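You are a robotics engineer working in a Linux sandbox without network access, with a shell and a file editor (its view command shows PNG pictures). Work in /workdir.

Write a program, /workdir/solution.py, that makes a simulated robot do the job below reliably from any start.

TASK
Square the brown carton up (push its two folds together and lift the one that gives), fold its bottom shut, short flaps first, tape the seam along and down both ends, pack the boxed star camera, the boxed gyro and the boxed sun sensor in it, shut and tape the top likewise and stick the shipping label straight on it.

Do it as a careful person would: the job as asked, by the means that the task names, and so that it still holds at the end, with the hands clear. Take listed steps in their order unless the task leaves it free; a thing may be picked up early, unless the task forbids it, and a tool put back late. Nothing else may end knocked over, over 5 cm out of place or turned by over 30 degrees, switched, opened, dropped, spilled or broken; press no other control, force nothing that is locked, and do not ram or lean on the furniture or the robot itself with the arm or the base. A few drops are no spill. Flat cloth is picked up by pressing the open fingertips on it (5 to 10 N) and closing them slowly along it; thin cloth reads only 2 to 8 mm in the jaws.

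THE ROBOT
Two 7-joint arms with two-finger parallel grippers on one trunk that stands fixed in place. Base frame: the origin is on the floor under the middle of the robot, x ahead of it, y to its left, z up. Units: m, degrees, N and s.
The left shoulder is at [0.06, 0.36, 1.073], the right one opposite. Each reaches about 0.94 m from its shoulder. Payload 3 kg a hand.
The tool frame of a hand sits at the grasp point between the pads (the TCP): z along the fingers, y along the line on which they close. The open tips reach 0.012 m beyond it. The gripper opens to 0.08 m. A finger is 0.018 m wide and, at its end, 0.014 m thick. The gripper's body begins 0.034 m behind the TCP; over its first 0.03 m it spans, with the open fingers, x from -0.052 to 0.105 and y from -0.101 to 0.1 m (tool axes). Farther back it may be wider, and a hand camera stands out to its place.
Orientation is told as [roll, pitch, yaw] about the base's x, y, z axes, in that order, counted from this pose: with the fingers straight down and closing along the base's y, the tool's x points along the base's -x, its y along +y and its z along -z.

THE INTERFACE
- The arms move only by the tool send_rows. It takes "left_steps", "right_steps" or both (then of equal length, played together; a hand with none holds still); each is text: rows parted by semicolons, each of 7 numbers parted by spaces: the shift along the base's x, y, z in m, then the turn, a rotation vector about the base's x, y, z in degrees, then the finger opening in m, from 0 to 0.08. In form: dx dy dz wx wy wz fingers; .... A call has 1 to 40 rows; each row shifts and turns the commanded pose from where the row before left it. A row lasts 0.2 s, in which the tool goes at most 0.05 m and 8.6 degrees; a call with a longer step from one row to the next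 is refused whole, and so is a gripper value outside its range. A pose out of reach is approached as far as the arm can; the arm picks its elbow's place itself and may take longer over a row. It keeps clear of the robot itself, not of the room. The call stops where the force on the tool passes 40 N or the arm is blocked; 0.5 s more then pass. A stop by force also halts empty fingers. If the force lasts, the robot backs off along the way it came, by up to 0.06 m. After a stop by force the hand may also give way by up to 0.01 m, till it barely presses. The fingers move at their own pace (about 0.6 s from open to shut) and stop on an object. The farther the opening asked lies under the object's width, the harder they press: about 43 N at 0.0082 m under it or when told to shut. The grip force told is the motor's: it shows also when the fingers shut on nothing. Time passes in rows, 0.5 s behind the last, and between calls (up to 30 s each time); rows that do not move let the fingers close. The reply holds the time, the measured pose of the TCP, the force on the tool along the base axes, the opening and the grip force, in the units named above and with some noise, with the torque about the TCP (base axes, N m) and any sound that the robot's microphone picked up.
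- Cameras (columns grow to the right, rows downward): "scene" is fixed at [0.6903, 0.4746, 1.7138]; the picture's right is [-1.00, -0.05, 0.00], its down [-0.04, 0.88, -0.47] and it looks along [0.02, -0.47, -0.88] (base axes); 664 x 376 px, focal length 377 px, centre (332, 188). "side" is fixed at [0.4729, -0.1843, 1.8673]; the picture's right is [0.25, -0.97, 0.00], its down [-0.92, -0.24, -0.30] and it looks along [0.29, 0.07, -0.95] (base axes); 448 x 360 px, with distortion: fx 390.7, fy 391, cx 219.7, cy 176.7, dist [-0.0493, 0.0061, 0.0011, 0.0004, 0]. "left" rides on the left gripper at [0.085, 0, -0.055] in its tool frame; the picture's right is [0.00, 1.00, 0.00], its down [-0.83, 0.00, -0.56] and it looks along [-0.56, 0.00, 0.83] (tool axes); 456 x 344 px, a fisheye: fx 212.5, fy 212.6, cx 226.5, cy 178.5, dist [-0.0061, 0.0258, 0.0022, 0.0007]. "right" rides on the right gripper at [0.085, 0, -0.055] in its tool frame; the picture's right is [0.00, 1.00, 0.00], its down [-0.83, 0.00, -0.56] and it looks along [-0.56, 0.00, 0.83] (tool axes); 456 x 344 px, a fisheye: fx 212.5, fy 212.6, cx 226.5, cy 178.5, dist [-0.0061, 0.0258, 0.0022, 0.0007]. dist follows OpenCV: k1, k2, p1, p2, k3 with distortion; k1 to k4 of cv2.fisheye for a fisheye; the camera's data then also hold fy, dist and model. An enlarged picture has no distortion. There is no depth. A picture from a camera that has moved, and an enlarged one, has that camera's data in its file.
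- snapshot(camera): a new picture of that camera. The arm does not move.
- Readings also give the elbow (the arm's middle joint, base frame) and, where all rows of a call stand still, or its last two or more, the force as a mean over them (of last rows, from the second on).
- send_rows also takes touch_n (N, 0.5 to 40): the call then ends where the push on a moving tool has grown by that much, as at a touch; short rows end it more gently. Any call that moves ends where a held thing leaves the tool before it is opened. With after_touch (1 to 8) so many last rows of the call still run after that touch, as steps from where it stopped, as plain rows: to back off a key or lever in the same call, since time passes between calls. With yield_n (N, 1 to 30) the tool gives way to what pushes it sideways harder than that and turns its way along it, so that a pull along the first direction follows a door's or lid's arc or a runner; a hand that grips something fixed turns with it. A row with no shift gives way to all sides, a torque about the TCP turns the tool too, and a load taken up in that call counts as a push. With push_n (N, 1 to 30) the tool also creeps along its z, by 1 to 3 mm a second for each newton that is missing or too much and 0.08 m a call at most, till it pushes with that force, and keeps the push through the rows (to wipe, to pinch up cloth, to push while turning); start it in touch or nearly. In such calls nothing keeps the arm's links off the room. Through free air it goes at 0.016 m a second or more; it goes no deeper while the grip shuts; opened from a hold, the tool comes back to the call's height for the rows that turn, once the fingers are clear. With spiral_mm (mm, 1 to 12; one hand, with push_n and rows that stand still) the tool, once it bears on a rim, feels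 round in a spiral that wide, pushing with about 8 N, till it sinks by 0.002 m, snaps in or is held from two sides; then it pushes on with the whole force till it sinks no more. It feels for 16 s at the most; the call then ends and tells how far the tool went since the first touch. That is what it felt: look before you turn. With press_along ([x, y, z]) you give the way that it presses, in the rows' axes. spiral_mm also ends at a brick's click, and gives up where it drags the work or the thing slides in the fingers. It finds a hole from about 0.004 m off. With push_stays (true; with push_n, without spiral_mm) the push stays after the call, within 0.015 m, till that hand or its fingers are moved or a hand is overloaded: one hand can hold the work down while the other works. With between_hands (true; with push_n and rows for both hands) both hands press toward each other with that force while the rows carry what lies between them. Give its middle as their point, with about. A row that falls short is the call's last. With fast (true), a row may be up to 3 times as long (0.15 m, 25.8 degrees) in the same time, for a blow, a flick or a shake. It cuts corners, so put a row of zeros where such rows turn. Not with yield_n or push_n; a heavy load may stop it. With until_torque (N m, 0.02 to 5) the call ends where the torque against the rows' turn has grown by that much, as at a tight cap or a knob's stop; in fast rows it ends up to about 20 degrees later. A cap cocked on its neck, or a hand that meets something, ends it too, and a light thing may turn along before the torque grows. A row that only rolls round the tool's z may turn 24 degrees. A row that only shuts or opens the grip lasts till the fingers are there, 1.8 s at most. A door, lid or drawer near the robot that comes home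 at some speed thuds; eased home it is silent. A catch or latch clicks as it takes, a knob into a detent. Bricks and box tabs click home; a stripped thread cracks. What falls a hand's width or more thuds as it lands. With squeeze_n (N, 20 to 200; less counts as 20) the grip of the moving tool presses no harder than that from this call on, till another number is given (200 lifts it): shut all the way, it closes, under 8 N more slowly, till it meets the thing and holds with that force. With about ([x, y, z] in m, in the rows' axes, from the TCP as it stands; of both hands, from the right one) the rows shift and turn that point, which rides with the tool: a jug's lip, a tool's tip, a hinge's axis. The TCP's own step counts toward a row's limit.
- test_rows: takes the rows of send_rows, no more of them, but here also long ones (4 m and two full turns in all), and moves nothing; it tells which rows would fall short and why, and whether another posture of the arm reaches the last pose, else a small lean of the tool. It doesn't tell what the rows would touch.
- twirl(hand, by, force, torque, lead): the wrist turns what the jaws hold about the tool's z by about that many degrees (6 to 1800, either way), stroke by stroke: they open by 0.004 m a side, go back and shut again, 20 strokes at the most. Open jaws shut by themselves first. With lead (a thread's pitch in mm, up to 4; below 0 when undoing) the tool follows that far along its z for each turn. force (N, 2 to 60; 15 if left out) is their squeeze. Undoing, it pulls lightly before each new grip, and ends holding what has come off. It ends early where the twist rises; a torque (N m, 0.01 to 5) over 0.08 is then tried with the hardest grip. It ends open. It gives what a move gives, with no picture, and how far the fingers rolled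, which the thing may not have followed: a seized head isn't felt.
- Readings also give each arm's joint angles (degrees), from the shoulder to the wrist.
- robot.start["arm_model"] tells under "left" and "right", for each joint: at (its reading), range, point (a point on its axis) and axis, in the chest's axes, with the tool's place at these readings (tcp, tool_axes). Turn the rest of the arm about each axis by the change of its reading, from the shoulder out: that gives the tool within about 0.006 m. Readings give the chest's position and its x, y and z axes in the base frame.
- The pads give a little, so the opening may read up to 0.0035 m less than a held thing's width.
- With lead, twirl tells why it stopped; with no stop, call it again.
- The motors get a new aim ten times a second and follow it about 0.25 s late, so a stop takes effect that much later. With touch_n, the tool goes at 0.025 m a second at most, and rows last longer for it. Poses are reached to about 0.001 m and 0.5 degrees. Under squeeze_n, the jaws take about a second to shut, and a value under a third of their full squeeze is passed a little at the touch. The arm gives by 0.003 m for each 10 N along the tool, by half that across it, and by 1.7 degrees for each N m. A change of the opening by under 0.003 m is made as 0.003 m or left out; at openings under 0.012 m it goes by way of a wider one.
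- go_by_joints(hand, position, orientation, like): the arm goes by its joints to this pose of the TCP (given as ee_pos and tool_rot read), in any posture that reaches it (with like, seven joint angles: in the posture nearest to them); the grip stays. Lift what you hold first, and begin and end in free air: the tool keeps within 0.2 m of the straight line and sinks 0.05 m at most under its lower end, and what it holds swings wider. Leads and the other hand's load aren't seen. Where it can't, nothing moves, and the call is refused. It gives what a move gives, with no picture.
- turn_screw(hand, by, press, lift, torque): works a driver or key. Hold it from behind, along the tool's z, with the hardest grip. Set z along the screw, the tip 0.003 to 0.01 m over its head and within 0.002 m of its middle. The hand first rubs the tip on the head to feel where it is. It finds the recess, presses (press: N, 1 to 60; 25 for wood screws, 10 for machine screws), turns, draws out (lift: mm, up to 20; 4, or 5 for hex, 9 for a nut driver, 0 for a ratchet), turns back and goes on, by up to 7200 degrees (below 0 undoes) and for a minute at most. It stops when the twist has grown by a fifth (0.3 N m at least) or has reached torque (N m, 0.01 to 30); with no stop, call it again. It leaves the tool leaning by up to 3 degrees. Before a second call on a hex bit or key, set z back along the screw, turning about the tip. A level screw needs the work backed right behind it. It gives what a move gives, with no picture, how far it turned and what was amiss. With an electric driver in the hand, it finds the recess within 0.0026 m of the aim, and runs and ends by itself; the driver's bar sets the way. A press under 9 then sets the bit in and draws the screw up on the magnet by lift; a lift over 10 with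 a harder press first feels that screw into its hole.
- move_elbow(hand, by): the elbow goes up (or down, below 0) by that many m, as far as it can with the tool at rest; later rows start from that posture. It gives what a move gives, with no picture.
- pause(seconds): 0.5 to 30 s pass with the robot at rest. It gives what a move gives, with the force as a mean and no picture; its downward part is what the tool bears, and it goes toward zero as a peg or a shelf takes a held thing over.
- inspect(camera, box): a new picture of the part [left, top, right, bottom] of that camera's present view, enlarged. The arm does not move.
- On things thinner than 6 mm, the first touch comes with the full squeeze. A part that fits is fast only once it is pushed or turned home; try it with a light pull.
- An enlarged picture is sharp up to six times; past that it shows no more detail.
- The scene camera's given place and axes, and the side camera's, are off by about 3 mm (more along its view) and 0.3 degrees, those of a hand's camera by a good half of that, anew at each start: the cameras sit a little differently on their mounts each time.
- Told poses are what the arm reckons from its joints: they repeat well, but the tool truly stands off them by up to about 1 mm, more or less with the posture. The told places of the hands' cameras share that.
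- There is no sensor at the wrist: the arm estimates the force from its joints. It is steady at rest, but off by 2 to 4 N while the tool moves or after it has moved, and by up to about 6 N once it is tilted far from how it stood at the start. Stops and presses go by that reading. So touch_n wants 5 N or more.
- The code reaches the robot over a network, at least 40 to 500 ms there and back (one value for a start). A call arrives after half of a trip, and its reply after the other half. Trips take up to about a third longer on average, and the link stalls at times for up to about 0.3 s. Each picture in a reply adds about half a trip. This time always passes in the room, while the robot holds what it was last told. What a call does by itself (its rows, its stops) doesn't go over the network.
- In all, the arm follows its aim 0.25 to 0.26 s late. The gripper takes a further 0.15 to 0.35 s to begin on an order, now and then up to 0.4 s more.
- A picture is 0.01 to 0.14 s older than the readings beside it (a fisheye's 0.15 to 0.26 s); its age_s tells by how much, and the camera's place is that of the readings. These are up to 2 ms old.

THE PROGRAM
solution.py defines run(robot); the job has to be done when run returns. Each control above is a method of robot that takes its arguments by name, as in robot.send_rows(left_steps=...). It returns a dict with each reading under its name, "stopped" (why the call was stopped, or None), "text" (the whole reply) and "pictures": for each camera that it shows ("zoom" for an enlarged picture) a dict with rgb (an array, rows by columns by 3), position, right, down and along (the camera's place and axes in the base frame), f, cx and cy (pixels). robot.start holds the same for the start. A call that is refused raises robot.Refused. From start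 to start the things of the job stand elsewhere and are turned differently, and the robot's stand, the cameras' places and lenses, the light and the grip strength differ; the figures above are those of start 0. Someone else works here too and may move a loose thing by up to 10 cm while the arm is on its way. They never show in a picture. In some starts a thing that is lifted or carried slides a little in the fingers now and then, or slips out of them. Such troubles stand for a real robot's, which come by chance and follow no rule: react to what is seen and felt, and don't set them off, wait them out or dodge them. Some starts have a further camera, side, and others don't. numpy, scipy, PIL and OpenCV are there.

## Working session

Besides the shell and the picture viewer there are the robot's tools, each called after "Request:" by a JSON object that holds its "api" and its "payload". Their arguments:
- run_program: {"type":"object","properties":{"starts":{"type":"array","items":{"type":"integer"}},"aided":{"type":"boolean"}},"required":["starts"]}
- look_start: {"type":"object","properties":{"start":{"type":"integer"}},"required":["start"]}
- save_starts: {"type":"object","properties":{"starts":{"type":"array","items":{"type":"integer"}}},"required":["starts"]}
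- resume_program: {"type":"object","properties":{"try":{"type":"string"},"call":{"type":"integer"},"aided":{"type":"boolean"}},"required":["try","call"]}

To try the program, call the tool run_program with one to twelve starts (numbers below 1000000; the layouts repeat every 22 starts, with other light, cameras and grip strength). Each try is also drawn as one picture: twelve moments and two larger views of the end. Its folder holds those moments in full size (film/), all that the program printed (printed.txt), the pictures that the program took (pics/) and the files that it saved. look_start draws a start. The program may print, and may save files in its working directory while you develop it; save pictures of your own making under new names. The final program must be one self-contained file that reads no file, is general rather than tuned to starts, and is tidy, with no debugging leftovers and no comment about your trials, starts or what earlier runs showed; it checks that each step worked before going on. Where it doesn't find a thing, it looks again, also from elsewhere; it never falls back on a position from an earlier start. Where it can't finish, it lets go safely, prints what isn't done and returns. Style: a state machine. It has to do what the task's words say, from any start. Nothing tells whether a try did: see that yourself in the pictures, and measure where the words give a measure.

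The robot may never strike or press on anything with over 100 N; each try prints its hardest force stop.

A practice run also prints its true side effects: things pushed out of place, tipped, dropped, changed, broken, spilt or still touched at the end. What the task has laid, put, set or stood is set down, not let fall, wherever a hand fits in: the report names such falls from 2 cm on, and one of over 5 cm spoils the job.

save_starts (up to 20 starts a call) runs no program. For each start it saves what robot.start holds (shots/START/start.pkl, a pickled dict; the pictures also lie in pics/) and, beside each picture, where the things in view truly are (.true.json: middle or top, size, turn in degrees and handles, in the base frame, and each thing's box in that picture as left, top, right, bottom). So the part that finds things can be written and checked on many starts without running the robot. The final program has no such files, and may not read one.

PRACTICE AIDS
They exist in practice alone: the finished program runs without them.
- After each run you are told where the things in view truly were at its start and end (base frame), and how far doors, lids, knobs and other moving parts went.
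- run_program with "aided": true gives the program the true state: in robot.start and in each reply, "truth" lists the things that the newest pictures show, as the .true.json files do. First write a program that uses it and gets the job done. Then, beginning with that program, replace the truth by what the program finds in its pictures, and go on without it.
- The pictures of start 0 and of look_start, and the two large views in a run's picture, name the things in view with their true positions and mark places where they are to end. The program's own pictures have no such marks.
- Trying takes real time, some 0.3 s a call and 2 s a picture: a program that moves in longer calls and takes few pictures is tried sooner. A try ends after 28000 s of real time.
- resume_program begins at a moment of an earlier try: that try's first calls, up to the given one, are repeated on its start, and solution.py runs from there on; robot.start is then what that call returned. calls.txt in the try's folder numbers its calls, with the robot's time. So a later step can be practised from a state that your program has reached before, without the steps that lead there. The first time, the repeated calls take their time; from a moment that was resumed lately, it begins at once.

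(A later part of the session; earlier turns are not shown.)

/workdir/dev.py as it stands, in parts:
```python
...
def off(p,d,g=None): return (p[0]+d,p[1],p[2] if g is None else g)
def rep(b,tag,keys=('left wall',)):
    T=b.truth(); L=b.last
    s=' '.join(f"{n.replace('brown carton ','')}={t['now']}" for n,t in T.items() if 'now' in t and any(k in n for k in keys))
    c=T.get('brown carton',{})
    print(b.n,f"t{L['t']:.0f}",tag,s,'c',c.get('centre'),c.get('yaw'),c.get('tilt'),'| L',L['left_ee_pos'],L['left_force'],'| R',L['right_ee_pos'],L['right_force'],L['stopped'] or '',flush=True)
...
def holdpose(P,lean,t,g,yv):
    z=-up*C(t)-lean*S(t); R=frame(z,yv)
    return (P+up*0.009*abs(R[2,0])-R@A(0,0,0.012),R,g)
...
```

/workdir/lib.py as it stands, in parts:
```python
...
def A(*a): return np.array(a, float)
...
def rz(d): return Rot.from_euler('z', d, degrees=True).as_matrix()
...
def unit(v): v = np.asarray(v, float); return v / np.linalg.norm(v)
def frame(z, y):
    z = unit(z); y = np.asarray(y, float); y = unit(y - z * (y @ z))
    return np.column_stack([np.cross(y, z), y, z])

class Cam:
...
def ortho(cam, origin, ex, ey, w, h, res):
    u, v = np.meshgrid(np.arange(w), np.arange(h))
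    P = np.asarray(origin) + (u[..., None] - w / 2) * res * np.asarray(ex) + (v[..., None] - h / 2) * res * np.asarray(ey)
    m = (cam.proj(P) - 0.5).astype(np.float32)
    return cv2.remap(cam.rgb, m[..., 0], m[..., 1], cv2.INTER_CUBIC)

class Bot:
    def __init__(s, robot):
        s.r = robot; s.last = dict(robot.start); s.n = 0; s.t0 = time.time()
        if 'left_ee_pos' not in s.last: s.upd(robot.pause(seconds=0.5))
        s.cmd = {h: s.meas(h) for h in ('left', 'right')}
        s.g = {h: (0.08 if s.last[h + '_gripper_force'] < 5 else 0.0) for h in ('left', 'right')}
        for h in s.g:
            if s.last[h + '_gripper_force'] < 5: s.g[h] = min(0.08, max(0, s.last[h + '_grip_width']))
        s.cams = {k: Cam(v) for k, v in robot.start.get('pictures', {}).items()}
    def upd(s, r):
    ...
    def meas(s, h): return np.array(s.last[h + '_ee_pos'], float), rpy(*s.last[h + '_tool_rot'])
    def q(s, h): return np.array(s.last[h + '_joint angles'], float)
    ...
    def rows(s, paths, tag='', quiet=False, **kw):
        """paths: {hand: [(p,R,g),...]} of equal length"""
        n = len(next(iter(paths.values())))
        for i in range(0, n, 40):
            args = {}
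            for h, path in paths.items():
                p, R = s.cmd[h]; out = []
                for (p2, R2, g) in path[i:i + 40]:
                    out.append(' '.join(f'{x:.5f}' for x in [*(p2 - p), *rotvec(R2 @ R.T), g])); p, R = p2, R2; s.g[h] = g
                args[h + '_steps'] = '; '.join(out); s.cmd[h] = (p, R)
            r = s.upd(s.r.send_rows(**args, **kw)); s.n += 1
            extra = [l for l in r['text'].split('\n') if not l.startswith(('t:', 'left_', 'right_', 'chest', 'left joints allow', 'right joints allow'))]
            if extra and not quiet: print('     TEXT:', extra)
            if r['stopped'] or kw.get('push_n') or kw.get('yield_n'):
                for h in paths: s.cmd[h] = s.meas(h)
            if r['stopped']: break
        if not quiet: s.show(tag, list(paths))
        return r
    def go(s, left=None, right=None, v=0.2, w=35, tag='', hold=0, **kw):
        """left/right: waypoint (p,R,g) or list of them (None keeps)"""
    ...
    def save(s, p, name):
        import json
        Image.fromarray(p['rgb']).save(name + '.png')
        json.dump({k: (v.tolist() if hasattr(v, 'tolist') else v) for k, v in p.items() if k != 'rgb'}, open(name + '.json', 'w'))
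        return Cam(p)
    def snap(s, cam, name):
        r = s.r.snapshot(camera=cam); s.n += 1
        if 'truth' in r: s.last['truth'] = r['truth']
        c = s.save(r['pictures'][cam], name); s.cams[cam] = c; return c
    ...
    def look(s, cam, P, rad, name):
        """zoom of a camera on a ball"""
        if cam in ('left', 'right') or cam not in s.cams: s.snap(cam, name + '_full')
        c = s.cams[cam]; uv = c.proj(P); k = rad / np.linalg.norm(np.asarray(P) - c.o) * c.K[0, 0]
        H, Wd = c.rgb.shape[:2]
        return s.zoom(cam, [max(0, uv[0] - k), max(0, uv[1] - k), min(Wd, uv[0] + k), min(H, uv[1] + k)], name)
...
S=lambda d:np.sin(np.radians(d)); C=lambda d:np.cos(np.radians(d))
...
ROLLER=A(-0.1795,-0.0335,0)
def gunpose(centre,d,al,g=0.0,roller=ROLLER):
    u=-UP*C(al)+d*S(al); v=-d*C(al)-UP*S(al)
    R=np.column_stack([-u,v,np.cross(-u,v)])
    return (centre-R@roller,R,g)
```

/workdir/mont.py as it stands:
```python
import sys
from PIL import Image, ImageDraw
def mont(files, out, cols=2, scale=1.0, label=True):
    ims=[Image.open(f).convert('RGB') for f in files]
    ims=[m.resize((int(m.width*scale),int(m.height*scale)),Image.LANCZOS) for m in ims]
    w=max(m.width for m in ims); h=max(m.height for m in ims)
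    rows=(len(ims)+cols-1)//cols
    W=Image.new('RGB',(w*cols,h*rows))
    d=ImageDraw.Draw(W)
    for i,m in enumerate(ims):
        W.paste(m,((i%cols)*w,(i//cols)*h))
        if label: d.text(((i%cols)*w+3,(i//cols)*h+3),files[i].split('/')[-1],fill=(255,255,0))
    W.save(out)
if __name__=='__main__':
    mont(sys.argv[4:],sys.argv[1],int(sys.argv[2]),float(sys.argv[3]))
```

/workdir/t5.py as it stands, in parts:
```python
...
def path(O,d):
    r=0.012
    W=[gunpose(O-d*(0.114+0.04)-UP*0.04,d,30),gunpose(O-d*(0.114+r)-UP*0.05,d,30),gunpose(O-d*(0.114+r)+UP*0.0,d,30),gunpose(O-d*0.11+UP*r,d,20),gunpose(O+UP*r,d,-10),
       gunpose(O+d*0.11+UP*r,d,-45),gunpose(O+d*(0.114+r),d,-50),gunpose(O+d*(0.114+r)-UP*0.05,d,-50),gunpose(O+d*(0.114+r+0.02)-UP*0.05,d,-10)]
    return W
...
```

View /workdir/v/a.png

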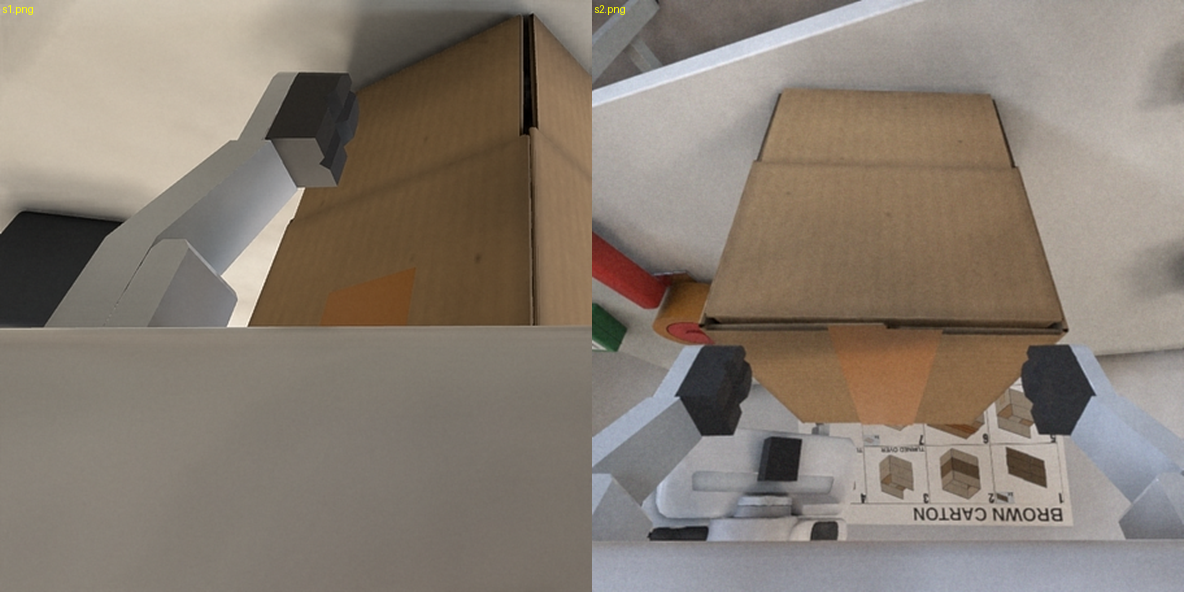

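```bash
cd /workdir; sed -n 76,84p runs/025_start0/calls.txt; cat > solution.py <<'EOF'
import sys; sys.path.insert(0,'/workdir')
from dev import *
@quiet_run
def run(robot):
    b = Bot(robot); K=('k bottom flap','front bottom flap','tape')
    b.snap('scene','s0')
    M=rz(70); d=M[:,1]; s=M[:,0]; O=A(0.6655,-0.0515,0.921); r=0.012
    h2=lambda dz: holdpose(O+s*0.055+d*0.032+up*dz,s,40,0.08,-d)
    G=lambda x,z,al: gunpose(O+d*x+up*z,d,al)
    hl=h2(-0.009)
    def mv(tag,W,**k):
        r=b.go(left=hl,right=W,quiet=True,**k); rep(b,tag,K)
        p,R=b.meas('right'); c=p+R@ROLLER-O; print('      roller',round(c@d,4),round(c[2],4),round(c@s,4),b.q('right').round(),[l for l in r['text'].split('\n') if 'heard' in l])
    mv('top',[G(0.05,r-0.005,-25)],v=0.05)
    mv('top',[G(0.09,r-0.006,-55)],v=0.05)
    mv('top',[G(0.106,r-0.006,-70)],v=0.05)
    mv('c1',[G(0.114,0.003,-72),G(0.121,-0.004,-74)],v=0.02)
    mv('c2',[G(0.1235,-0.011,-75),G(0.122,-0.02,-75)],v=0.02)
    mv('down',[G(0.121,-0.04,-75)],v=0.03)
    mv('down',[G(0.121,-0.06,-75)],v=0.03)
    for al in (-55,-45,-35,-25):
        mv(f'tilt {al}',G(0.123+max(0,(al+45))*0.0004,-0.06,al),v=0.08,w=20)
    mv('pull',G(0.16,-0.07,-25),v=0.04)
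    mv('away',[G(0.2,0.0,-20),off(G(0.1,0.1,-10),-s*0.2)],v=0.1)
    b.go(left=[h2(0.02),off(h2(0.06),s*0.05)],quiet=True); rep(b,'free',K)
    b.go(left=[holdpose(O+d*0.15+up*0.1,d,20,0.08,s),holdpose(O+d*0.15+up*0.02,d,20,0.08,s)],quiet=True)
    b.look('left',O+d*0.11-up*0.03,0.1,'s2')
EOF
```

```text
76 201.1 s snapshot
77 202.7 s send_rows
78 204.2 s send_rows
79 207.8 s send_rows
80 208.9 s send_rows
81 210.7 s send_rows
82 218.4 s send_rows
83 218.7 s snapshot
84 219.2 s inspect
```

Request:
{"api": "resume_program", "payload": {"try": "runs/025_start0", "call": 81, "aided": true}}

```text
start 0: the program ran to its end; ended at 249 s after 18 calls; force stops 1, the hardest at 40 N; side effects: pk gun is still touched; picture: runs/027_start0/film.png
truly, at the start (base frame, m): brown carton middle [0.746, 0.009, 0.742], turned -93.0 degrees; boxed star camera middle [0.8, -0.554, 0.761], turned -23.0 degrees; brown carton inside top [0.701, 0.011, 0.818], turned -93.0 degrees; boxed gyro middle [0.612, 0.324, 0.76], turned -6.0 degrees; boxed sun sensor middle [0.602, 0.224, 0.756], turned -90.0 degrees; shipping label middle [0.844, 0.329, 0.815], turned -66.0 degrees; brown carton back bottom flap middle [0.65, -0.137, 0.751], turned to 0.0 degrees (shut 90.0, open 0.0); brown carton back wall middle [0.739, -0.141, 0.751], turned to 178.0 degrees (shut 90.0, open 0.0); brown carton front bottom flap middle [0.657, 0.013, 0.742], turned to 0.0 degrees (shut 90.0, open 0.0); brown carton left bottom flap middle [0.663, 0.048, 0.748], turned to 0.0 degrees (shut 90.0, open 0.0); label feeder middle [0.868, 0.339, 0.777], turned -66.0 degrees; red tape gun middle [0.76, -0.35, 0.769], turned -7.0 degrees; brown carton left wall middle [0.747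, 0.044, 0.748], turned to 2.0 degrees (shut 90.0, open 0.0); brown carton back top flap middle [0.828, -0.145, 0.751], turned to 0.0 degrees (shut 90.0, open 0.0)
truly, at the end (base frame, m): brown carton middle [0.684, -0.131, 0.866], turned -16.0 degrees; boxed star camera middle [0.8, -0.554, 0.761], turned -23.0 degrees; brown carton inside top [0.705, -0.057, 0.911], turned -16.0 degrees; boxed gyro middle [0.612, 0.324, 0.76], turned -6.0 degrees; boxed sun sensor middle [0.602, 0.224, 0.756], turned -90.0 degrees; shipping label middle [0.844, 0.329, 0.815], turned -66.0 degrees; red tape gun middle [0.524, -0.21, 1.17], turned -21.0 degrees; brown carton left wall middle [0.597, -0.026, 0.866], turned to 89.8 degrees (shut 90.0, open 0.0); brown carton left bottom flap middle [0.634, -0.037, 0.907], turned to 99.0 degrees (shut 90.0, open 0.0); brown carton left top flap middle [0.597, -0.027, 0.782], turned to -0.0 degrees (shut 90.0, open 0.0); brown carton back bottom flap middle [0.716, -0.02, 0.917], turned to 90.9 degrees (shut 90.0, open 0.0); brown carton front bottom flap middle [0.695, -0.094, 0.917], turned to 90.5 degrees (shut 90.0, open 0.0); brown carton back wall middle [0.726, 0.017, 0.866], turned to 90.2 degrees (shut 90.0, open 0.0); brown carton back top flap middle [0.726, 0.017, 0.778], turned to 0.1 degrees (shut 90.0, open 0.0); brown carton right bottom flap middle [0.777, -0.077, 0.907], turned to 99.5 degrees (shut 90.0, open 0.0); brown carton front top flap middle [0.684, -0.13, 0.778], turned to 0.5 degrees (shut 90.0, open 0.0)
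truly, parts that move: brown carton back bottom flap turns from 90 (shut) to 0 (open) degrees: 0 at the start, 0 to 90.9 on the way, 90.9 at the end; brown carton back wall turns from 90 (shut) to 0 (open) degrees: 178 at the start, 90.2 to 178 on the way, 90.2 at the end; brown carton front bottom flap turns from 90 (shut) to 0 (open) degrees: 0 at the start, 0 to 90.7 on the way, 90.5 at the end; brown carton left bottom flap turns from 90 (shut) to 0 (open) degrees: 0 at the start, 0 to 99.1 on the way, 99 at the end; brown carton left wall turns from 90 (shut) to 0 (open) degrees: 2 at the start, 2 to 89.8 on the way, 89.8 at the end; brown carton back top flap turns from 90 (shut) to 0 (open) degrees: 0 at the start, 0 to 0.6 on the way, 0.1 at the end; brown carton left top flap turns from 90 (shut) to 0 (open) degrees: -0 at the start, -0 to -0 on the way, -0 at the end; brown carton right bottom flap turns from 90 (shut) to 0 (open) degrees: 98.1 at the start, 98.1 to 99.6 on the way, 99.5 at the end
```

```bash
cd /workdir; R=$(ls -d runs/* | tail -1); cat $R/log.txt | sed 's/ bottom flap//g' | grep -v "^\["; python mont.py v/a.png 2 1.3 $R/s[1-7].png; tail -2 $R/calls.txt
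```

```text
2 t215 top back=90.6 front=90.7 c [0.636, -0.123, 0.866] -20.0 90 | L [0.657, 0.0179, 0.9333] [-6.6, 3.7, 30.3] | R [0.5767, -0.0202, 1.1049] [-2.5, 3.3, 0.5] 
      roller 0.0443 0.0082 -0.0008 [-33.   5.  56. 131. 122.  58.   9.] ['heard: rip, rip']
3 t219 top back=90.6 front=90.6 c [0.636, -0.123, 0.866] -20.0 90 | L [0.657, 0.0177, 0.9333] [-6.4, 2.8, 30.4] | R [0.4612, 0.022, 1.0566] [-1.0, 1.4, -1.4] 
      roller 0.0868 0.0077 -0.0006 [-30.  -9.  63. 148. 140.  66. -27.] ['heard: rip']
4 t222 top back=90.6 front=90.6 c [0.636, -0.123, 0.866] -20.0 90 | L [0.657, 0.0177, 0.9333] [-6.4, 3.2, 30.2] | R [0.4186, 0.038, 1.0188] [-3.5, 2.2, -3.4] 
      roller 0.1037 0.008 0.0001 [-29.  -5.  68. 152. 146.  67. -51.] ['heard: rip']
5 t224 c1 back=90.6 front=90.6 c [0.636, -0.123, 0.866] -20.0 90 | L [0.6572, 0.0178, 0.9333] [-4.2, 2.4, 29.5] | R [0.3968, 0.047, 0.9985] [-8.8, 4.5, 3.1] 
      roller 0.1205 0.0007 0.0014 [-28.   1.  69. 153. 148.  66. -63.] []
6 t226 c2 back=90.6 front=90.6 c [0.637, -0.123, 0.866] -20.0 90 | L [0.658, 0.0175, 0.9334] [-1.1, 1.6, 27.8] | R [0.392, 0.0487, 0.9813] [-14.5, 8.9, 7.3] 
      roller 0.1228 -0.0101 0.0024 [-28.   9.  68. 152. 147.  66. -72.] []
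7 t228 down back=90.6 front=90.6 c [0.641, -0.124, 0.866] -19.0 90 | L [0.6602, 0.0169, 0.9333] [4.2, -2.3, 26.0] | R [0.3911, 0.0494, 0.9616] [-18.5, 8.6, 8.6] 
      roller 0.1235 -0.0289 0.003 [-24.  17.  63. 151. 145.  65. -78.] []
8 t229 down back=90.6 front=90.6 c [0.642, -0.123, 0.866] -19.0 90 | L [0.6606, 0.0179, 0.9333] [5.4, -1.2, 25.9] | R [0.3893, 0.0501, 0.9427] [-23.1, 9.0, 13.0] 
      roller 0.1228 -0.041 0.002 [-21.  21.  59. 150. 144.  65. -85.] []
9 t231 tilt -55 back=90.9 front=90.6 c [0.692, -0.132, 0.867] -15.0 90 | L [0.6644, 0.0183, 0.9339] [3.2, 0.8, 3.3] | R [0.4123, 0.0409, 0.9734] [-0.4, -0.9, -6.8] stopped in row 5 (right hand): the force on the tool passed its limit at 40 N (the readings are from after the stop); the commanded pose is now the measured one
      roller 0.1165 -0.0472 0.0009 [-29.  15.  66. 150. 143.  64. -65.] []
10 t233 tilt -45 back=90.9 front=90.6 c [0.687, -0.132, 0.868] -16.0 90 | L [0.6606, 0.0195, 0.9339] [4.6, 2.6, 19.3] | R [0.4484, 0.0293, 1.0131] [-0.6, 2.6, -5.6] 
      roller 0.1237 -0.0552 0.0019 [-40.   7.  74. 148. 139.  62. -32.] []
11 t234 tilt -35 back=90.9 front=90.6 c [0.687, -0.132, 0.868] -16.0 90 | L [0.6606, 0.0195, 0.9339] [3.8, 1.1, 18.9] | R [0.4702, 0.0208, 1.028] [-2.4, 3.8, -8.4] 
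      roller 0.1284 -0.0572 0.002 [-42.   5.  75. 145. 136.  62. -18.] []
12 t237 tilt -25 back=90.9 front=90.6 c [0.687, -0.132, 0.868] -16.0 90 | L [0.6606, 0.0195, 0.9338] [3.4, 0.2, 17.6] | R [0.4944, 0.012, 1.0396] [-0.9, 2.9, -6.3] 
      roller 0.1324 -0.057 0.0019 [-44.   7.  74. 142. 132.  60.  -6.] []
13 t238 pull back=90.9 front=90.6 c [0.687, -0.132, 0.868] -16.0 90 | L [0.6606, 0.0195, 0.9338] [4.5, -0.7, 16.9] | R [0.4671, 0.022, 1.0287] [-2.2, 3.1, -7.8] 
      roller 0.1615 -0.0679 0.0019 [-43.   4.  76. 146. 136.  62.  -8.] ['heard: snap']
14 t242 away back=90.9 front=90.5 c [0.687, -0.131, 0.868] -16.0 90 | L [0.6604, 0.0197, 0.9339] [2.7, -0.4, 18.8] | R [0.4999, -0.2018, 1.2046] [-1.7, 2.1, -7.0] 
      roller 0.1013 0.101 -0.1972 [-37. -31.  30. 150. 107.  90.  47.] []
15 t244 free back=90.9 front=90.5 c [0.684, -0.131, 0.866] -16.0 90 | L [0.6748, 0.0669, 0.9946] [1.0, -1.4, 2.2] | R [0.5004, -0.2017, 1.2045] [-2.0, 2.1, -7.0] 
98 248.2 s snapshot
99 248.6 s inspect
```

View /workdir/v/a.png

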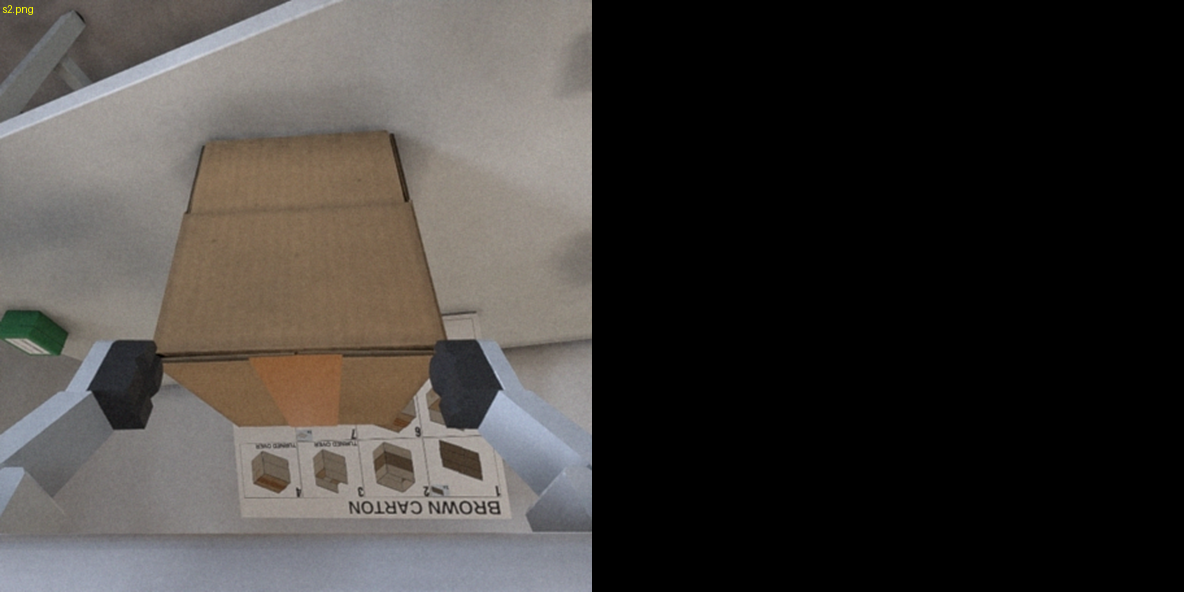

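```bash
cd /workdir; python - <<'EOF'
s=open('lib.py').read()
s=s.replace("""        s.cams = {k: Cam(v)""","""        import os
        if s.last['t'] > 1 and os.path.exists('/workdir/cmdlog.pkl'):
            best = None
            with open('/workdir/cmdlog.pkl', 'rb') as f:
                while True:
                    try: t, m, cmd, g = pickle.load(f)
                    except Exception: break
                    e = np.abs(m - np.r_[s.meas('left')[0], s.meas('right')[0]]).max()
                    if abs(t - s.last['t']) < 2.5 and e < 0.001 and (best is None or abs(t - s.last['t']) <= best[0]): best = (abs(t - s.last['t']), cmd, g)
            if best: s.cmd, s.g = best[1], best[2]; print('cmd restored')
        s.cams = {k: Cam(v)""")
s=s.replace("""            if r['stopped']: break
""","""            with open('/workdir/cmdlog.pkl', 'ab') as f: pickle.dump((r['t'], np.r_[s.meas('left')[0], s.meas('right')[0]], s.cmd, s.g), f)
            if r['stopped']: break
""")
open('lib.py','w').write(s)
EOF
cat > solution.py <<'EOF'
import sys; sys.path.insert(0,'/workdir')
from dev import *
@quiet_run
def run(robot):
    b = Bot(robot); K=('k bottom flap','front bottom flap','tape')
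    b.snap('scene','s0')
    M=rz(70); d=M[:,1]; s=M[:,0]; O=A(0.6635,-0.051,0.921); r=0.012
    b.cmd['left']=holdpose(O+s*0.055+d*0.03-up*0.007,s,40,0.08,-d)[:2]; b.cmd['right']=gunpose(O+up*(r-0.004),d,10)[:2]
    O=A(0.6655,-0.0515,0.921)
    h2=lambda dz: holdpose(O+s*0.055+d*0.032+up*dz,s,40,0.08,-d)
    G=lambda x,z,al: gunpose(O+d*x+up*z,d,al)
    hl=h2(-0.009)
    def mv(tag,W,**k):
        r=b.go(left=hl,right=W,quiet=True,**k); rep(b,tag,K)
        p,R=b.meas('right'); c=p+R@ROLLER-O; print('      roller',round(c@d,4),round(c[2],4),round(c@s,4),b.q('right').round(),b.last['right_grip_width'],b.last['right_wrist_torque'],[l for l in r['text'].split('\n') if 'heard' in l])
    mv('top',[G(0.05,r-0.005,-25)],v=0.08)
    mv('top',[G(0.09,r-0.006,-55)],v=0.08)
    mv('top',[G(0.106,r-0.006,-75)],v=0.08)
    mv('c1',[G(0.118,0.005,-80),G(0.128,-0.002,-82)],v=0.03)
    mv('c2',[G(0.130,-0.012,-85)],v=0.02)
    mv('in',[G(0.123,-0.012,-85)],v=0.02)
    mv('down',[G(0.123,-0.025,-85)],v=0.03)
    mv('down',[G(0.123,-0.04,-85)],v=0.03)
    mv('down',[G(0.123,-0.06,-85)],v=0.03)
    for al in (-55,-45,-35,-25):
        mv(f'tilt {al}',G(0.126+max(0,(al+45))*0.0004,-0.06,al),v=0.1,w=25)
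    mv('pull',G(0.16,-0.07,-25),v=0.04)
    mv('away',[G(0.2,0.0,-20),off(G(0.1,0.1,-10),-s*0.2)],v=0.15)
    b.go(left=[h2(0.02),off(h2(0.06),s*0.05)],quiet=True); rep(b,'free',K)
    b.go(left=[holdpose(O+d*0.15+up*0.1,d,20,0.08,s),holdpose(O+d*0.15+up*0.02,d,20,0.08,s)],quiet=True)
    b.look('left',O+d*0.11-up*0.03,0.1,'s2')
EOF
```

```text
(no output)
```

Request:
{"api": "resume_program", "payload": {"try": "runs/025_start0", "call": 81, "aided": true}}

```text
start 0: the program ran to its end; ended at 245 s after 20 calls; force stops 0; side effects: pk gun is still touched; picture: runs/028_start0/film.png
truly, at the start (base frame, m): brown carton middle [0.746, 0.009, 0.742], turned -93.0 degrees; boxed star camera middle [0.8, -0.554, 0.761], turned -23.0 degrees; brown carton inside top [0.701, 0.011, 0.818], turned -93.0 degrees; boxed gyro middle [0.612, 0.324, 0.76], turned -6.0 degrees; boxed sun sensor middle [0.602, 0.224, 0.756], turned -90.0 degrees; shipping label middle [0.844, 0.329, 0.815], turned -66.0 degrees; brown carton back bottom flap middle [0.65, -0.137, 0.751], turned to 0.0 degrees (shut 90.0, open 0.0); brown carton back wall middle [0.739, -0.141, 0.751], turned to 178.0 degrees (shut 90.0, open 0.0); brown carton front bottom flap middle [0.657, 0.013, 0.742], turned to 0.0 degrees (shut 90.0, open 0.0); brown carton left bottom flap middle [0.663, 0.048, 0.748], turned to 0.0 degrees (shut 90.0, open 0.0); label feeder middle [0.868, 0.339, 0.777], turned -66.0 degrees; red tape gun middle [0.76, -0.35, 0.769], turned -7.0 degrees; brown carton left wall middle [0.747, 0.044, 0.748], turned to 2.0 degrees (shut 90.0, open 0.0); brown carton back top flap middle [0.828, -0.145, 0.751], turned to 0.0 degrees (shut 90.0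, open 0.0)
truly, at the end (base frame, m): brown carton middle [0.639, -0.123, 0.866], turned -20.0 degrees; boxed star camera middle [0.8, -0.554, 0.761], turned -23.0 degrees; brown carton inside top [0.664, -0.051, 0.911], turned -20.0 degrees; boxed gyro middle [0.612, 0.324, 0.76], turned -6.0 degrees; boxed sun sensor middle [0.602, 0.224, 0.756], turned -90.0 degrees; shipping label middle [0.844, 0.329, 0.815], turned -66.0 degrees; red tape gun middle [0.528, -0.215, 1.17], turned -22.0 degrees; brown carton left bottom flap middle [0.596, -0.028, 0.908], turned to 98.1 degrees (shut 90.0, open 0.0); brown carton left wall middle [0.561, -0.014, 0.866], turned to 88.4 degrees (shut 90.0, open 0.0); brown carton front bottom flap middle [0.651, -0.087, 0.917], turned to 90.5 degrees (shut 90.0, open 0.0); brown carton back bottom flap middle [0.681, -0.016, 0.917], turned to 90.6 degrees (shut 90.0, open 0.0); brown carton left top flap middle [0.561, -0.014, 0.782], turned to -0.0 degrees (shut 90.0, open 0.0); brown carton back wall middle [0.694, 0.02, 0.866], turned to 91.6 degrees (shut 90.0, open 0.0); brown carton right bottom flap middle [0.736, -0.076, 0.908], turned to 98.1 degrees (shut 90.0, open 0.0); brown carton front top flap middle [0.639, -0.123, 0.778], turned to 0.9 degrees (shut 90.0, open 0.0); brown carton back top flap middle [0.694, 0.019, 0.778], turned to 0.9 degrees (shut 90.0, open 0.0)
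truly, parts that move: brown carton back bottom flap turns from 90 (shut) to 0 (open) degrees: 0 at the start, 0 to 90.6 on the way, 90.6 at the end; brown carton back wall turns from 90 (shut) to 0 (open) degrees: 178 at the start, 91.6 to 178 on the way, 91.6 at the end; brown carton front bottom flap turns from 90 (shut) to 0 (open) degrees: 0 at the start, 0 to 90.6 on the way, 90.5 at the end; brown carton left bottom flap turns from 90 (shut) to 0 (open) degrees: 0 at the start, 0 to 98.1 on the way, 98.1 at the end; brown carton left wall turns from 90 (shut) to 0 (open) degrees: 2 at the start, 2 to 88.4 on the way, 88.4 at the end; brown carton back top flap turns from 90 (shut) to 0 (open) degrees: 0 at the start, 0 to 1 on the way, 0.9 at the end; brown carton left top flap turns from 90 (shut) to 0 (open) degrees: -0 at the start, -0 to -0 on the way, -0 at the end; brown carton front top flap turns from 90 (shut) to 0 (open) degrees: 1.2 at the start, 0.7 to 1.3 on the way, 0.9 at the end
```

```bash
cd /workdir; R=$(ls -d runs/* | tail -1); cat $R/log.txt | sed 's/ bottom flap//g' | grep -v "^\["; python mont.py v/a.png 1 1 $R/s[1-7].png; tail -2 $R/calls.txt
```

```text
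2 t214 top back=90.6 front=90.6 c [0.636, -0.123, 0.866] -20.0 90 | L [0.657, 0.0179, 0.9336] [-3.1, 2.0, 20.0] | R [0.5761, -0.0191, 1.1066] [-0.4, 1.5, 0.5] 
      roller 0.0508 0.0084 -0.0005 [-33.   4.  56. 131. 122.  58.  11.] 0.0219 [-0.02, -0.62, -0.23] ['heard: rip']
3 t216 top back=90.6 front=90.6 c [0.636, -0.123, 0.866] -20.0 90 | L [0.657, 0.0178, 0.9336] [-2.5, 0.6, 19.9] | R [0.4603, 0.0232, 1.0587] [-1.9, 2.3, -3.5] 
      roller 0.0901 0.0077 -0.0009 [-29. -10.  63. 148. 140.  65. -25.] 0.0219 [0.05, -1.13, -0.29] ['heard: rip']
4 t218 top back=90.6 front=90.6 c [0.636, -0.123, 0.866] -20.0 90 | L [0.6571, 0.0178, 0.9336] [-2.5, 0.8, 20.1] | R [0.4103, 0.0409, 1.0069] [-0.9, 1.8, -1.2] 
      roller 0.1063 0.0079 -0.001 [-29.  -1.  69. 152. 147.  66. -59.] 0.0219 [-0.21, -0.99, -0.24] ['heard: rip']
5 t221 c1 back=90.6 front=90.6 c [0.636, -0.123, 0.866] -20.0 90 | L [0.6571, 0.0178, 0.9336] [-2.4, 1.0, 18.8] | R [0.3821, 0.0509, 0.9773] [-1.6, 3.9, -6.3] 
      roller 0.1289 -0.0037 -0.0011 [-28.   9.  70. 153. 149.  65. -76.] 0.0219 [0.05, -0.29, -0.12] []
6 t223 c2 back=90.6 front=90.6 c [0.636, -0.123, 0.866] -20.0 90 | L [0.6571, 0.0178, 0.9336] [-2.8, 2.0, 19.2] | R [0.3776, 0.0529, 0.9587] [-3.4, 4.0, -6.3] 
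      roller 0.1308 -0.0129 -0.0004 [-24.  16.  65. 153. 148.  65. -86.] 0.0219 [0.09, -0.37, -0.4] []
7 t224 in back=90.6 front=90.6 c [0.637, -0.123, 0.866] -20.0 90 | L [0.6575, 0.0176, 0.9336] [-0.9, 0.3, 17.9] | R [0.382, 0.0507, 0.958] [-6.3, 5.2, -6.4] 
      roller 0.126 -0.0139 -0.001 [-24.  16.  64. 152. 147.  65. -86.] 0.0219 [0.12, -0.23, -0.23] ['heard: rip']
8 t225 down back=90.6 front=90.6 c [0.638, -0.124, 0.866] -20.0 90 | L [0.6581, 0.0175, 0.9338] [-0.7, -0.9, 16.5] | R [0.3827, 0.0506, 0.9457] [-5.2, 4.3, -6.0] 
      roller 0.1251 -0.0255 -0.0006 [-22.  20.  61. 152. 146.  65. -89.] 0.0219 [0.12, -0.08, -0.13] ['heard: rip']
9 t226 down back=90.6 front=90.6 c [0.638, -0.124, 0.866] -20.0 90 | L [0.6581, 0.0175, 0.9338] [-0.6, -1.1, 16.4] | R [0.3828, 0.0507, 0.9307] [-6.0, 4.4, -5.2] 
      roller 0.1251 -0.0405 -0.0005 [-20.  24.  58. 151. 144.  65. -92.] 0.0219 [0.14, -0.15, -0.23] []
10 t228 down back=90.6 front=90.6 c [0.638, -0.124, 0.866] -20.0 90 | L [0.6581, 0.0176, 0.9338] [-0.9, -1.2, 16.7] | R [0.3831, 0.0509, 0.9108] [-5.7, 2.6, -5.9] 
      roller 0.1249 -0.0607 -0.0002 [-17.  29.  54. 150. 142.  66. -95.] 0.0219 [0.15, -0.19, 0.0] ['heard: rip']
11 t230 tilt -55 back=90.6 front=90.6 c [0.64, -0.124, 0.867] -20.0 90 | L [0.6589, 0.0174, 0.9336] [1.6, -0.1, 17.4] | R [0.4278, 0.0339, 0.992] [-1.5, 2.7, -6.4] 
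      roller 0.1252 -0.0598 -0.0012 [-38.  13.  74. 149. 141.  61. -48.] 0.0219 [0.03, -0.36, -0.13] []
12 t231 tilt -45 back=90.6 front=90.6 c [0.64, -0.123, 0.866] -20.0 90 | L [0.659, 0.0175, 0.9336] [1.0, 1.5, 19.1] | R [0.4505, 0.0259, 1.0124] [-2.5, 3.6, -7.2] 
      roller 0.125 -0.059 -0.0014 [-46.  11.  80. 147. 138.  59. -33.] 0.0219 [0.14, -0.28, -0.47] []
13 t232 tilt -35 back=90.6 front=90.5 c [0.64, -0.124, 0.866] -20.0 90 | L [0.6589, 0.0175, 0.9336] [1.5, 0.5, 17.9] | R [0.4718, 0.0183, 1.0283] [-3.1, 2.1, -6.8] 
      roller 0.1304 -0.059 -0.0007 [-50.  11.  83. 145. 135.  58. -20.] 0.0219 [-0.04, -0.37, -0.53] []
14 t234 tilt -25 back=90.6 front=90.5 c [0.64, -0.123, 0.866] -19.0 90 | L [0.6591, 0.0177, 0.9336] [0.7, 1.6, 17.9] | R [0.4959, 0.0105, 1.0399] [-7.9, 4.2, 0.4] 
      roller 0.1372 -0.0585 -0.0005 [-51.  14.  82. 142. 130.  54.  -8.] 0.0219 [-0.15, 0.01, -0.54] []
15 t235 pull back=90.6 front=90.5 c [0.64, -0.123, 0.866] -19.0 90 | L [0.659, 0.0176, 0.9336] [2.1, -0.8, 16.3] | R [0.473, 0.0176, 1.0287] [0.4, 2.9, -7.0] 
      roller 0.1596 -0.0693 -0.0008 [-52.  13.  84. 144. 134.  56. -11.] 0.0219 [0.21, -0.49, -0.1] []
16 t239 away back=90.6 front=90.5 c [0.64, -0.124, 0.866] -20.0 90 | L [0.6589, 0.0174, 0.9336] [2.5, -0.7, 17.2] | R [0.5055, -0.2078, 1.2044] [-4.5, 2.9, -7.9] 
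      roller 0.099 0.1008 -0.2026 [-109.   56.  123.  149.   71.   29.   50.] 0.0219 [0.09, -0.42, -0.52] ['heard: snap']
17 t240 free back=90.6 front=90.5 c [0.639, -0.123, 0.866] -20.0 90 | L [0.6739, 0.0644, 0.9949] [-0.3, 1.2, 1.6] | R [0.506, -0.2076, 1.2043] [-2.5, 2.9, -8.6] 
100 244.4 s snapshot
101 244.9 s inspect
```

View /workdir/v/a.png

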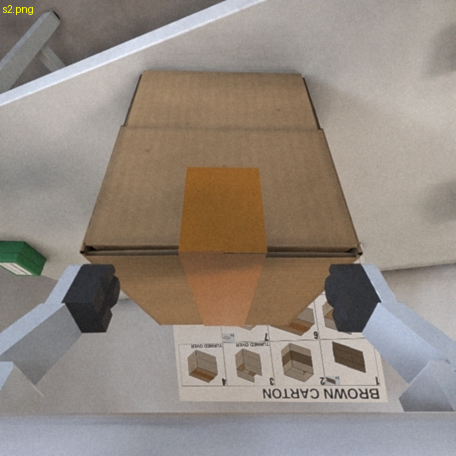

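```bash
cd /workdir; cat > solution.py <<'EOF'
import sys; sys.path.insert(0,'/workdir')
from dev import *
@quiet_run
def run(robot):
    b = Bot(robot)
    c=b.cams['scene']
    b.go(left=(A(0.45,0.55,1.0),None,0.08),quiet=True)
    P=A(0.62,-0.15,1.05); los=unit(P+up*0.05-c.o)
    R=frame(A(0.3,0.5,-1)-los*(A(0.3,0.5,-1)@los),los)
    R=frame(np.cross(A(1,0,0),los)*np.sign(-np.cross(A(1,0,0),los)[2]),-los)
    print(R)
    b.go(right=(P,R,0.08)); p,R=b.meas('right')
    z=b.look('scene',p+R@A(0.02,0,-0.09),0.14,'s1')
    im=ortho(z,p+R@A(0.02,0,-0.09),R[:,0],R[:,2],700,800,0.0003); Image.fromarray(im).save('o1.png')
    R2=R@rz(-90); b.go(right=(P,R2,0.08)); p,R=b.meas('right')
    z=b.look('scene',p+R@A(0.0,0,-0.09),0.14,'s2')
    im=ortho(z,p+R@A(0.0,0,-0.09),R[:,1],R[:,2],800,800,0.0003); Image.fromarray(im).save('o2.png')
EOF
cat > g1.py <<'EOF'
import sys,cv2,numpy as np
R=sys.argv[1]; out=[]
for n,x0 in (('o1',0.02),('o2',0)):
    im=cv2.imread(f'{R}/{n}.png'); h,w=im.shape[:2]
    for x in np.arange(-0.12,0.13,0.02):
        u=int(round((x-x0)/0.0003+w/2)); cv2.line(im,(u,0),(u,h),(0,200,0),1); cv2.putText(im,str(int(round(x*1000))),(u+2,12),0,0.4,(0,0,255))
    for z in np.arange(-0.2,0.03,0.02):
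        v=int(round((z+0.09)/0.0003+h/2)); cv2.line(im,(0,v),(w,v),(0,200,0),1); cv2.putText(im,str(int(round(z*1000))),(2,v-2),0,0.4,(0,0,255))
    out.append(im)
cv2.imwrite('v/a.png',np.hstack(out))
EOF
```

```text
(no output)
```

Request:
{"api": "run_program", "payload": {"starts": [0], "aided": true}}

```text
start 0: the program ran to its end; ended at 9 s after 5 calls; force stops 0; side effects: none; picture: runs/029_start0/film.png
truly, at the start (base frame, m): brown carton middle [0.746, 0.009, 0.742], turned -93.0 degrees; boxed star camera middle [0.8, -0.554, 0.761], turned -23.0 degrees; brown carton inside top [0.701, 0.011, 0.818], turned -93.0 degrees; boxed gyro middle [0.612, 0.324, 0.76], turned -6.0 degrees; boxed sun sensor middle [0.602, 0.224, 0.756], turned -90.0 degrees; shipping label middle [0.844, 0.329, 0.815], turned -66.0 degrees; brown carton back bottom flap middle [0.65, -0.137, 0.751], turned to 0.0 degrees (shut 90.0, open 0.0); brown carton back wall middle [0.739, -0.141, 0.751], turned to 178.0 degrees (shut 90.0, open 0.0); brown carton front bottom flap middle [0.657, 0.013, 0.742], turned to 0.0 degrees (shut 90.0, open 0.0); brown carton left bottom flap middle [0.663, 0.048, 0.748], turned to 0.0 degrees (shut 90.0, open 0.0); label feeder middle [0.868, 0.339, 0.777], turned -66.0 degrees; red tape gun middle [0.76, -0.35, 0.769], turned -7.0 degrees; brown carton left wall middle [0.747, 0.044, 0.748], turned to 2.0 degrees (shut 90.0, open 0.0); brown carton back top flap middle [0.828, -0.145, 0.751], turned to 0.0 degrees (shut 90.0, open 0.0)
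truly, at the end (base frame, m): brown carton middle [0.746, 0.009, 0.742], turned -93.0 degrees; boxed star camera middle [0.8, -0.554, 0.761], turned -23.0 degrees; brown carton inside top [0.701, 0.011, 0.818], turned -93.0 degrees; boxed gyro middle [0.612, 0.324, 0.76], turned -6.0 degrees; boxed sun sensor middle [0.602, 0.224, 0.756], turned -90.0 degrees; shipping label middle [0.844, 0.329, 0.815], turned -66.0 degrees; brown carton back bottom flap middle [0.65, -0.137, 0.751], turned to 0.0 degrees (shut 90.0, open 0.0); brown carton back wall middle [0.739, -0.141, 0.751], turned to 178.0 degrees (shut 90.0, open 0.0); brown carton front bottom flap middle [0.657, 0.013, 0.742], turned to 0.0 degrees (shut 90.0, open 0.0); brown carton left bottom flap middle [0.663, 0.048, 0.748], turned to 0.0 degrees (shut 90.0, open 0.0); brown carton back top flap middle [0.828, -0.145, 0.751], turned to 0.0 degrees (shut 90.0, open 0.0); brown carton left wall middle [0.747, 0.044, 0.748], turned to 2.0 degrees (shut 90.0, open 0.0); red tape gun middle [0.76, -0.35, 0.769], turned -7.0 degrees; brown carton front top flap middle [0.835, 0.005, 0.742], turned to 0.0 degrees (shut 90.0, open 0.0); brown carton left top flap middle [0.832, 0.04, 0.748], turned to 0.0 degrees (shut 90.0, open 0.0)
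truly, parts that move: brown carton back bottom flap turns from 90 (shut) to 0 (open) degrees: 0 at the start, 0 to 0 on the way, 0 at the end; brown carton back wall turns from 90 (shut) to 0 (open) degrees: 178 at the start, 178 to 178 on the way, 178 at the end; brown carton front bottom flap turns from 90 (shut) to 0 (open) degrees: 0 at the start, 0 to 0 on the way, 0 at the end; brown carton left bottom flap turns from 90 (shut) to 0 (open) degrees: 0 at the start, 0 to 0 on the way, 0 at the end; brown carton left wall turns from 90 (shut) to 0 (open) degrees: 2 at the start, 2 to 2 on the way, 2 at the end; brown carton back top flap turns from 90 (shut) to 0 (open) degrees: 0 at the start, 0 to 0 on the way, 0 at the end; brown carton front top flap turns from 90 (shut) to 0 (open) degrees: 0 at the start, 0 to 0 on the way, 0 at the end; brown carton left top flap turns from 90 (shut) to 0 (open) degrees: 0 at the start, 0 to 0 on the way, 0 at the end
```

```bash
cd /workdir; R=$(ls -d runs/* | tail -1); cat $R/log.txt | cut -c1-150; python g1.py $R
```

```text
[[-0.9968  0.08    0.    ]
 [ 0.0571  0.711   0.7009]
 [ 0.0561  0.6987 -0.7132]]
[2 t=4.4 w=6]  R p=[0.6206, -0.1511, 1.0497] r=[44.4, 2.9, -3.2] F=[0.8, 1.3, -1.8] T=[-0.22, -0.21, 0.06] g=0.08/0.1 q=[14, 8, -3, 118, 54, 59, -17]
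[4 t=8.6 w=12]  R p=[0.6198, -0.1509, 1.0497] r=[3.7, -44.3, 84.4] F=[-0.3, -0.9, -0.2] T=[-0.12, -0.29, 0.05] g=0.08/0.0 q=[10, 8, 0, 118, 54, 59, -1
```

View /workdir/v/a.png

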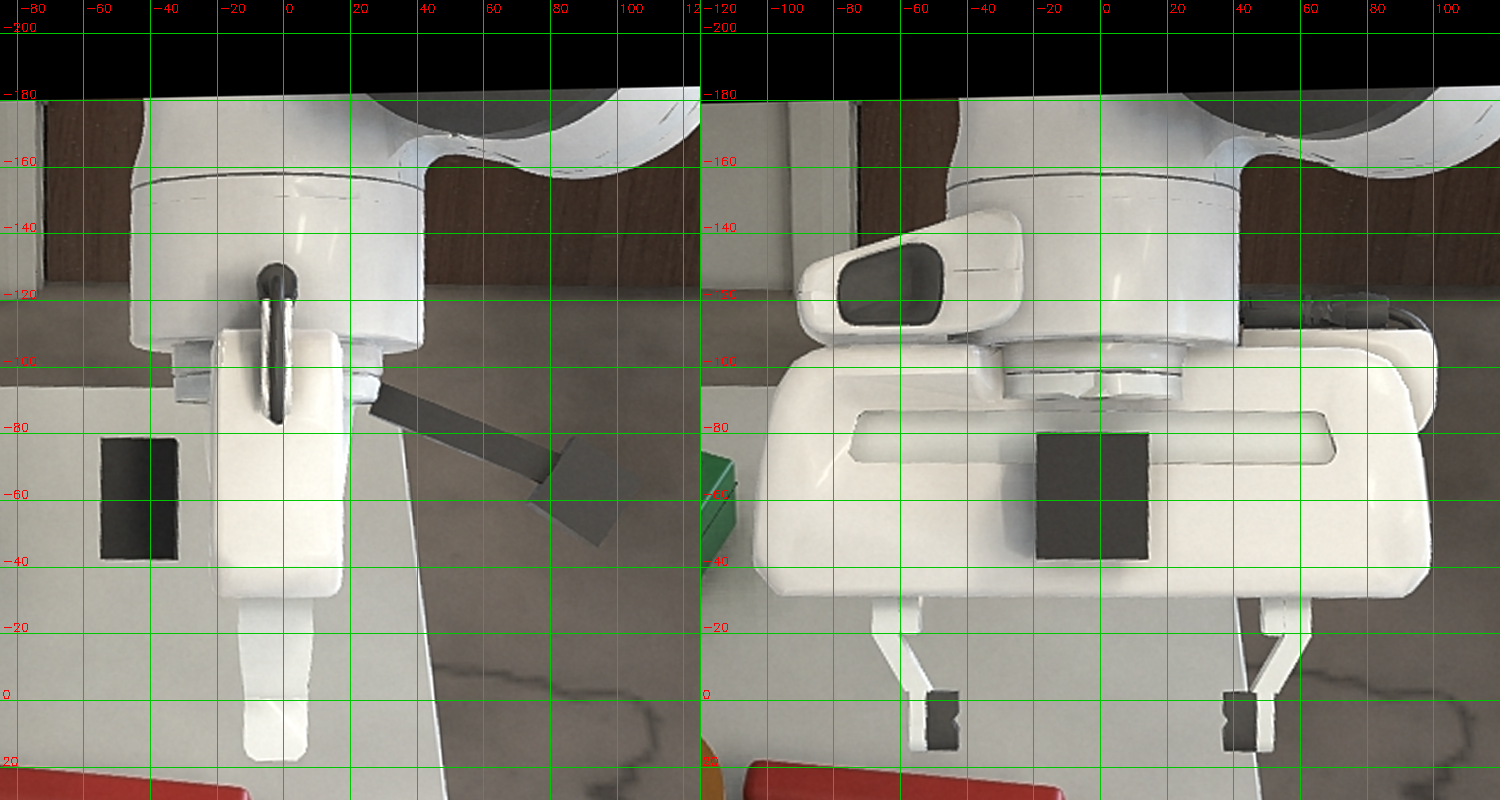

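```bash
cd /workdir; cat > t6.py <<'EOF'
from lib import *
def poly(P,n=12):
    P=np.array(P,float); return np.vstack([np.linspace(P[i],P[(i+1)%len(P)],n) for i in range(len(P))])
H=np.vstack([poly([(-.01,-.012),(.01,-.012),(.012,.034),(-.012,.034)]),poly([(-.021,.034),(.021,.034),(.03,.11),(-.03,.11)]),poly([(-.052,.045),(-.03,.045),(-.03,.082),(-.052,.082)]),
  poly([(.0965,.049),(.075,.062),(.089,.082),(.110,.068)]),poly([(-.044,.108),(.044,.108),(.05,.25),(-.05,.25)],30)])
for sg in (0,10,20,30):
  print('splay',sg)
  for z in (0.035,0.045,0.055):
    o=[]
    for t in (-45,-40,-35,-30,-25,-20,0,20,30,40):
        X=H[:,0]*C(t)-H[:,1]*S(t); Z=H[:,0]*S(t)+H[:,1]*C(t)+z
        w=0.075+np.clip(Z-0.105,0,None)*np.tan(np.radians(sg)); m=Z<0.105+0.075*C(sg)+0.002
        lo=(-w-X)[m].max(); hi=(w-X)[m].min()
        o.append(f'{t}:[{lo*1000:.0f},{hi*1000:.0f}]' if hi>lo-0.002 else f'{t}:--')
    print('  z',z,' '.join(o))
for t in (-45,-40,-35,-30,-25): print(t,'camera low',(H[36*4:48*4,0]*S(t)+H[36*4:48*4,1]*C(t)).min())
EOF
python t6.py
```

```text
splay 0
  z 0.035 -45:-- -40:-- -35:-- -30:-- -25:-- -20:-- 0:-- 20:-- 30:-- 40:--
  z 0.045 -45:-- -40:-- -35:-- -30:-- -25:-- -20:-- 0:-- 20:-- 30:-- 40:--
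  z 0.055 -45:-- -40:-- -35:-- -30:[-52,-54] -25:-- -20:-- 0:-- 20:-- 30:-- 40:--
splay 10
  z 0.035 -45:-- -40:-- -35:-- -30:[-52,-54] -25:-- -20:-- 0:-- 20:-- 30:-- 40:--
  z 0.045 -45:-- -40:-- -35:-- -30:[-53,-54] -25:-- -20:-- 0:-- 20:-- 30:-- 40:--
  z 0.055 -45:-- -40:-- -35:[-60,-57] -30:[-55,-54] -25:-- -20:-- 0:-- 20:[5,4] 30:-- 40:--
splay 20
  z 0.035 -45:-- -40:-- -35:[-58,-57] -30:[-52,-54] -25:-- -20:-- 0:-- 20:[2,4] 30:-- 40:--
  z 0.045 -45:-- -40:-- -35:[-60,-54] -30:[-54,-54] -25:-- -20:-- 0:-- 20:[2,8] 30:[29,27] 40:--
  z 0.055 -45:-- -40:-- -35:[-60,-54] -30:[-58,-54] -25:[-52,-53] -20:-- 0:-- 20:[-1,12] 30:[23,31] 40:--
splay 30
  z 0.035 -45:-- -40:-- -35:[-58,-54] -30:[-52,-54] -25:-- -20:-- 0:-- 20:[2,6] 30:[20,28] 40:--
  z 0.045 -45:-- -40:[-60,-56] -35:[-60,-54] -30:[-55,-54] -25:-- -20:-- 0:-- 20:[2,12] 30:[14,34] 40:[56,55]
  z 0.055 -45:-- -40:[-60,-53] -35:[-60,-54] -30:[-60,-54] -25:[-54,-53] -20:-- 0:[-23,-25] 20:[-2,18] 30:[11,39] 40:[46,60]
-45 camera low -0.033587572106361
-40 camera low -0.024492826621921114
-35 camera low -0.015211675937715344
-30 camera low -0.0058147552145624976
-25 camera low 0.0036264193068183542
```

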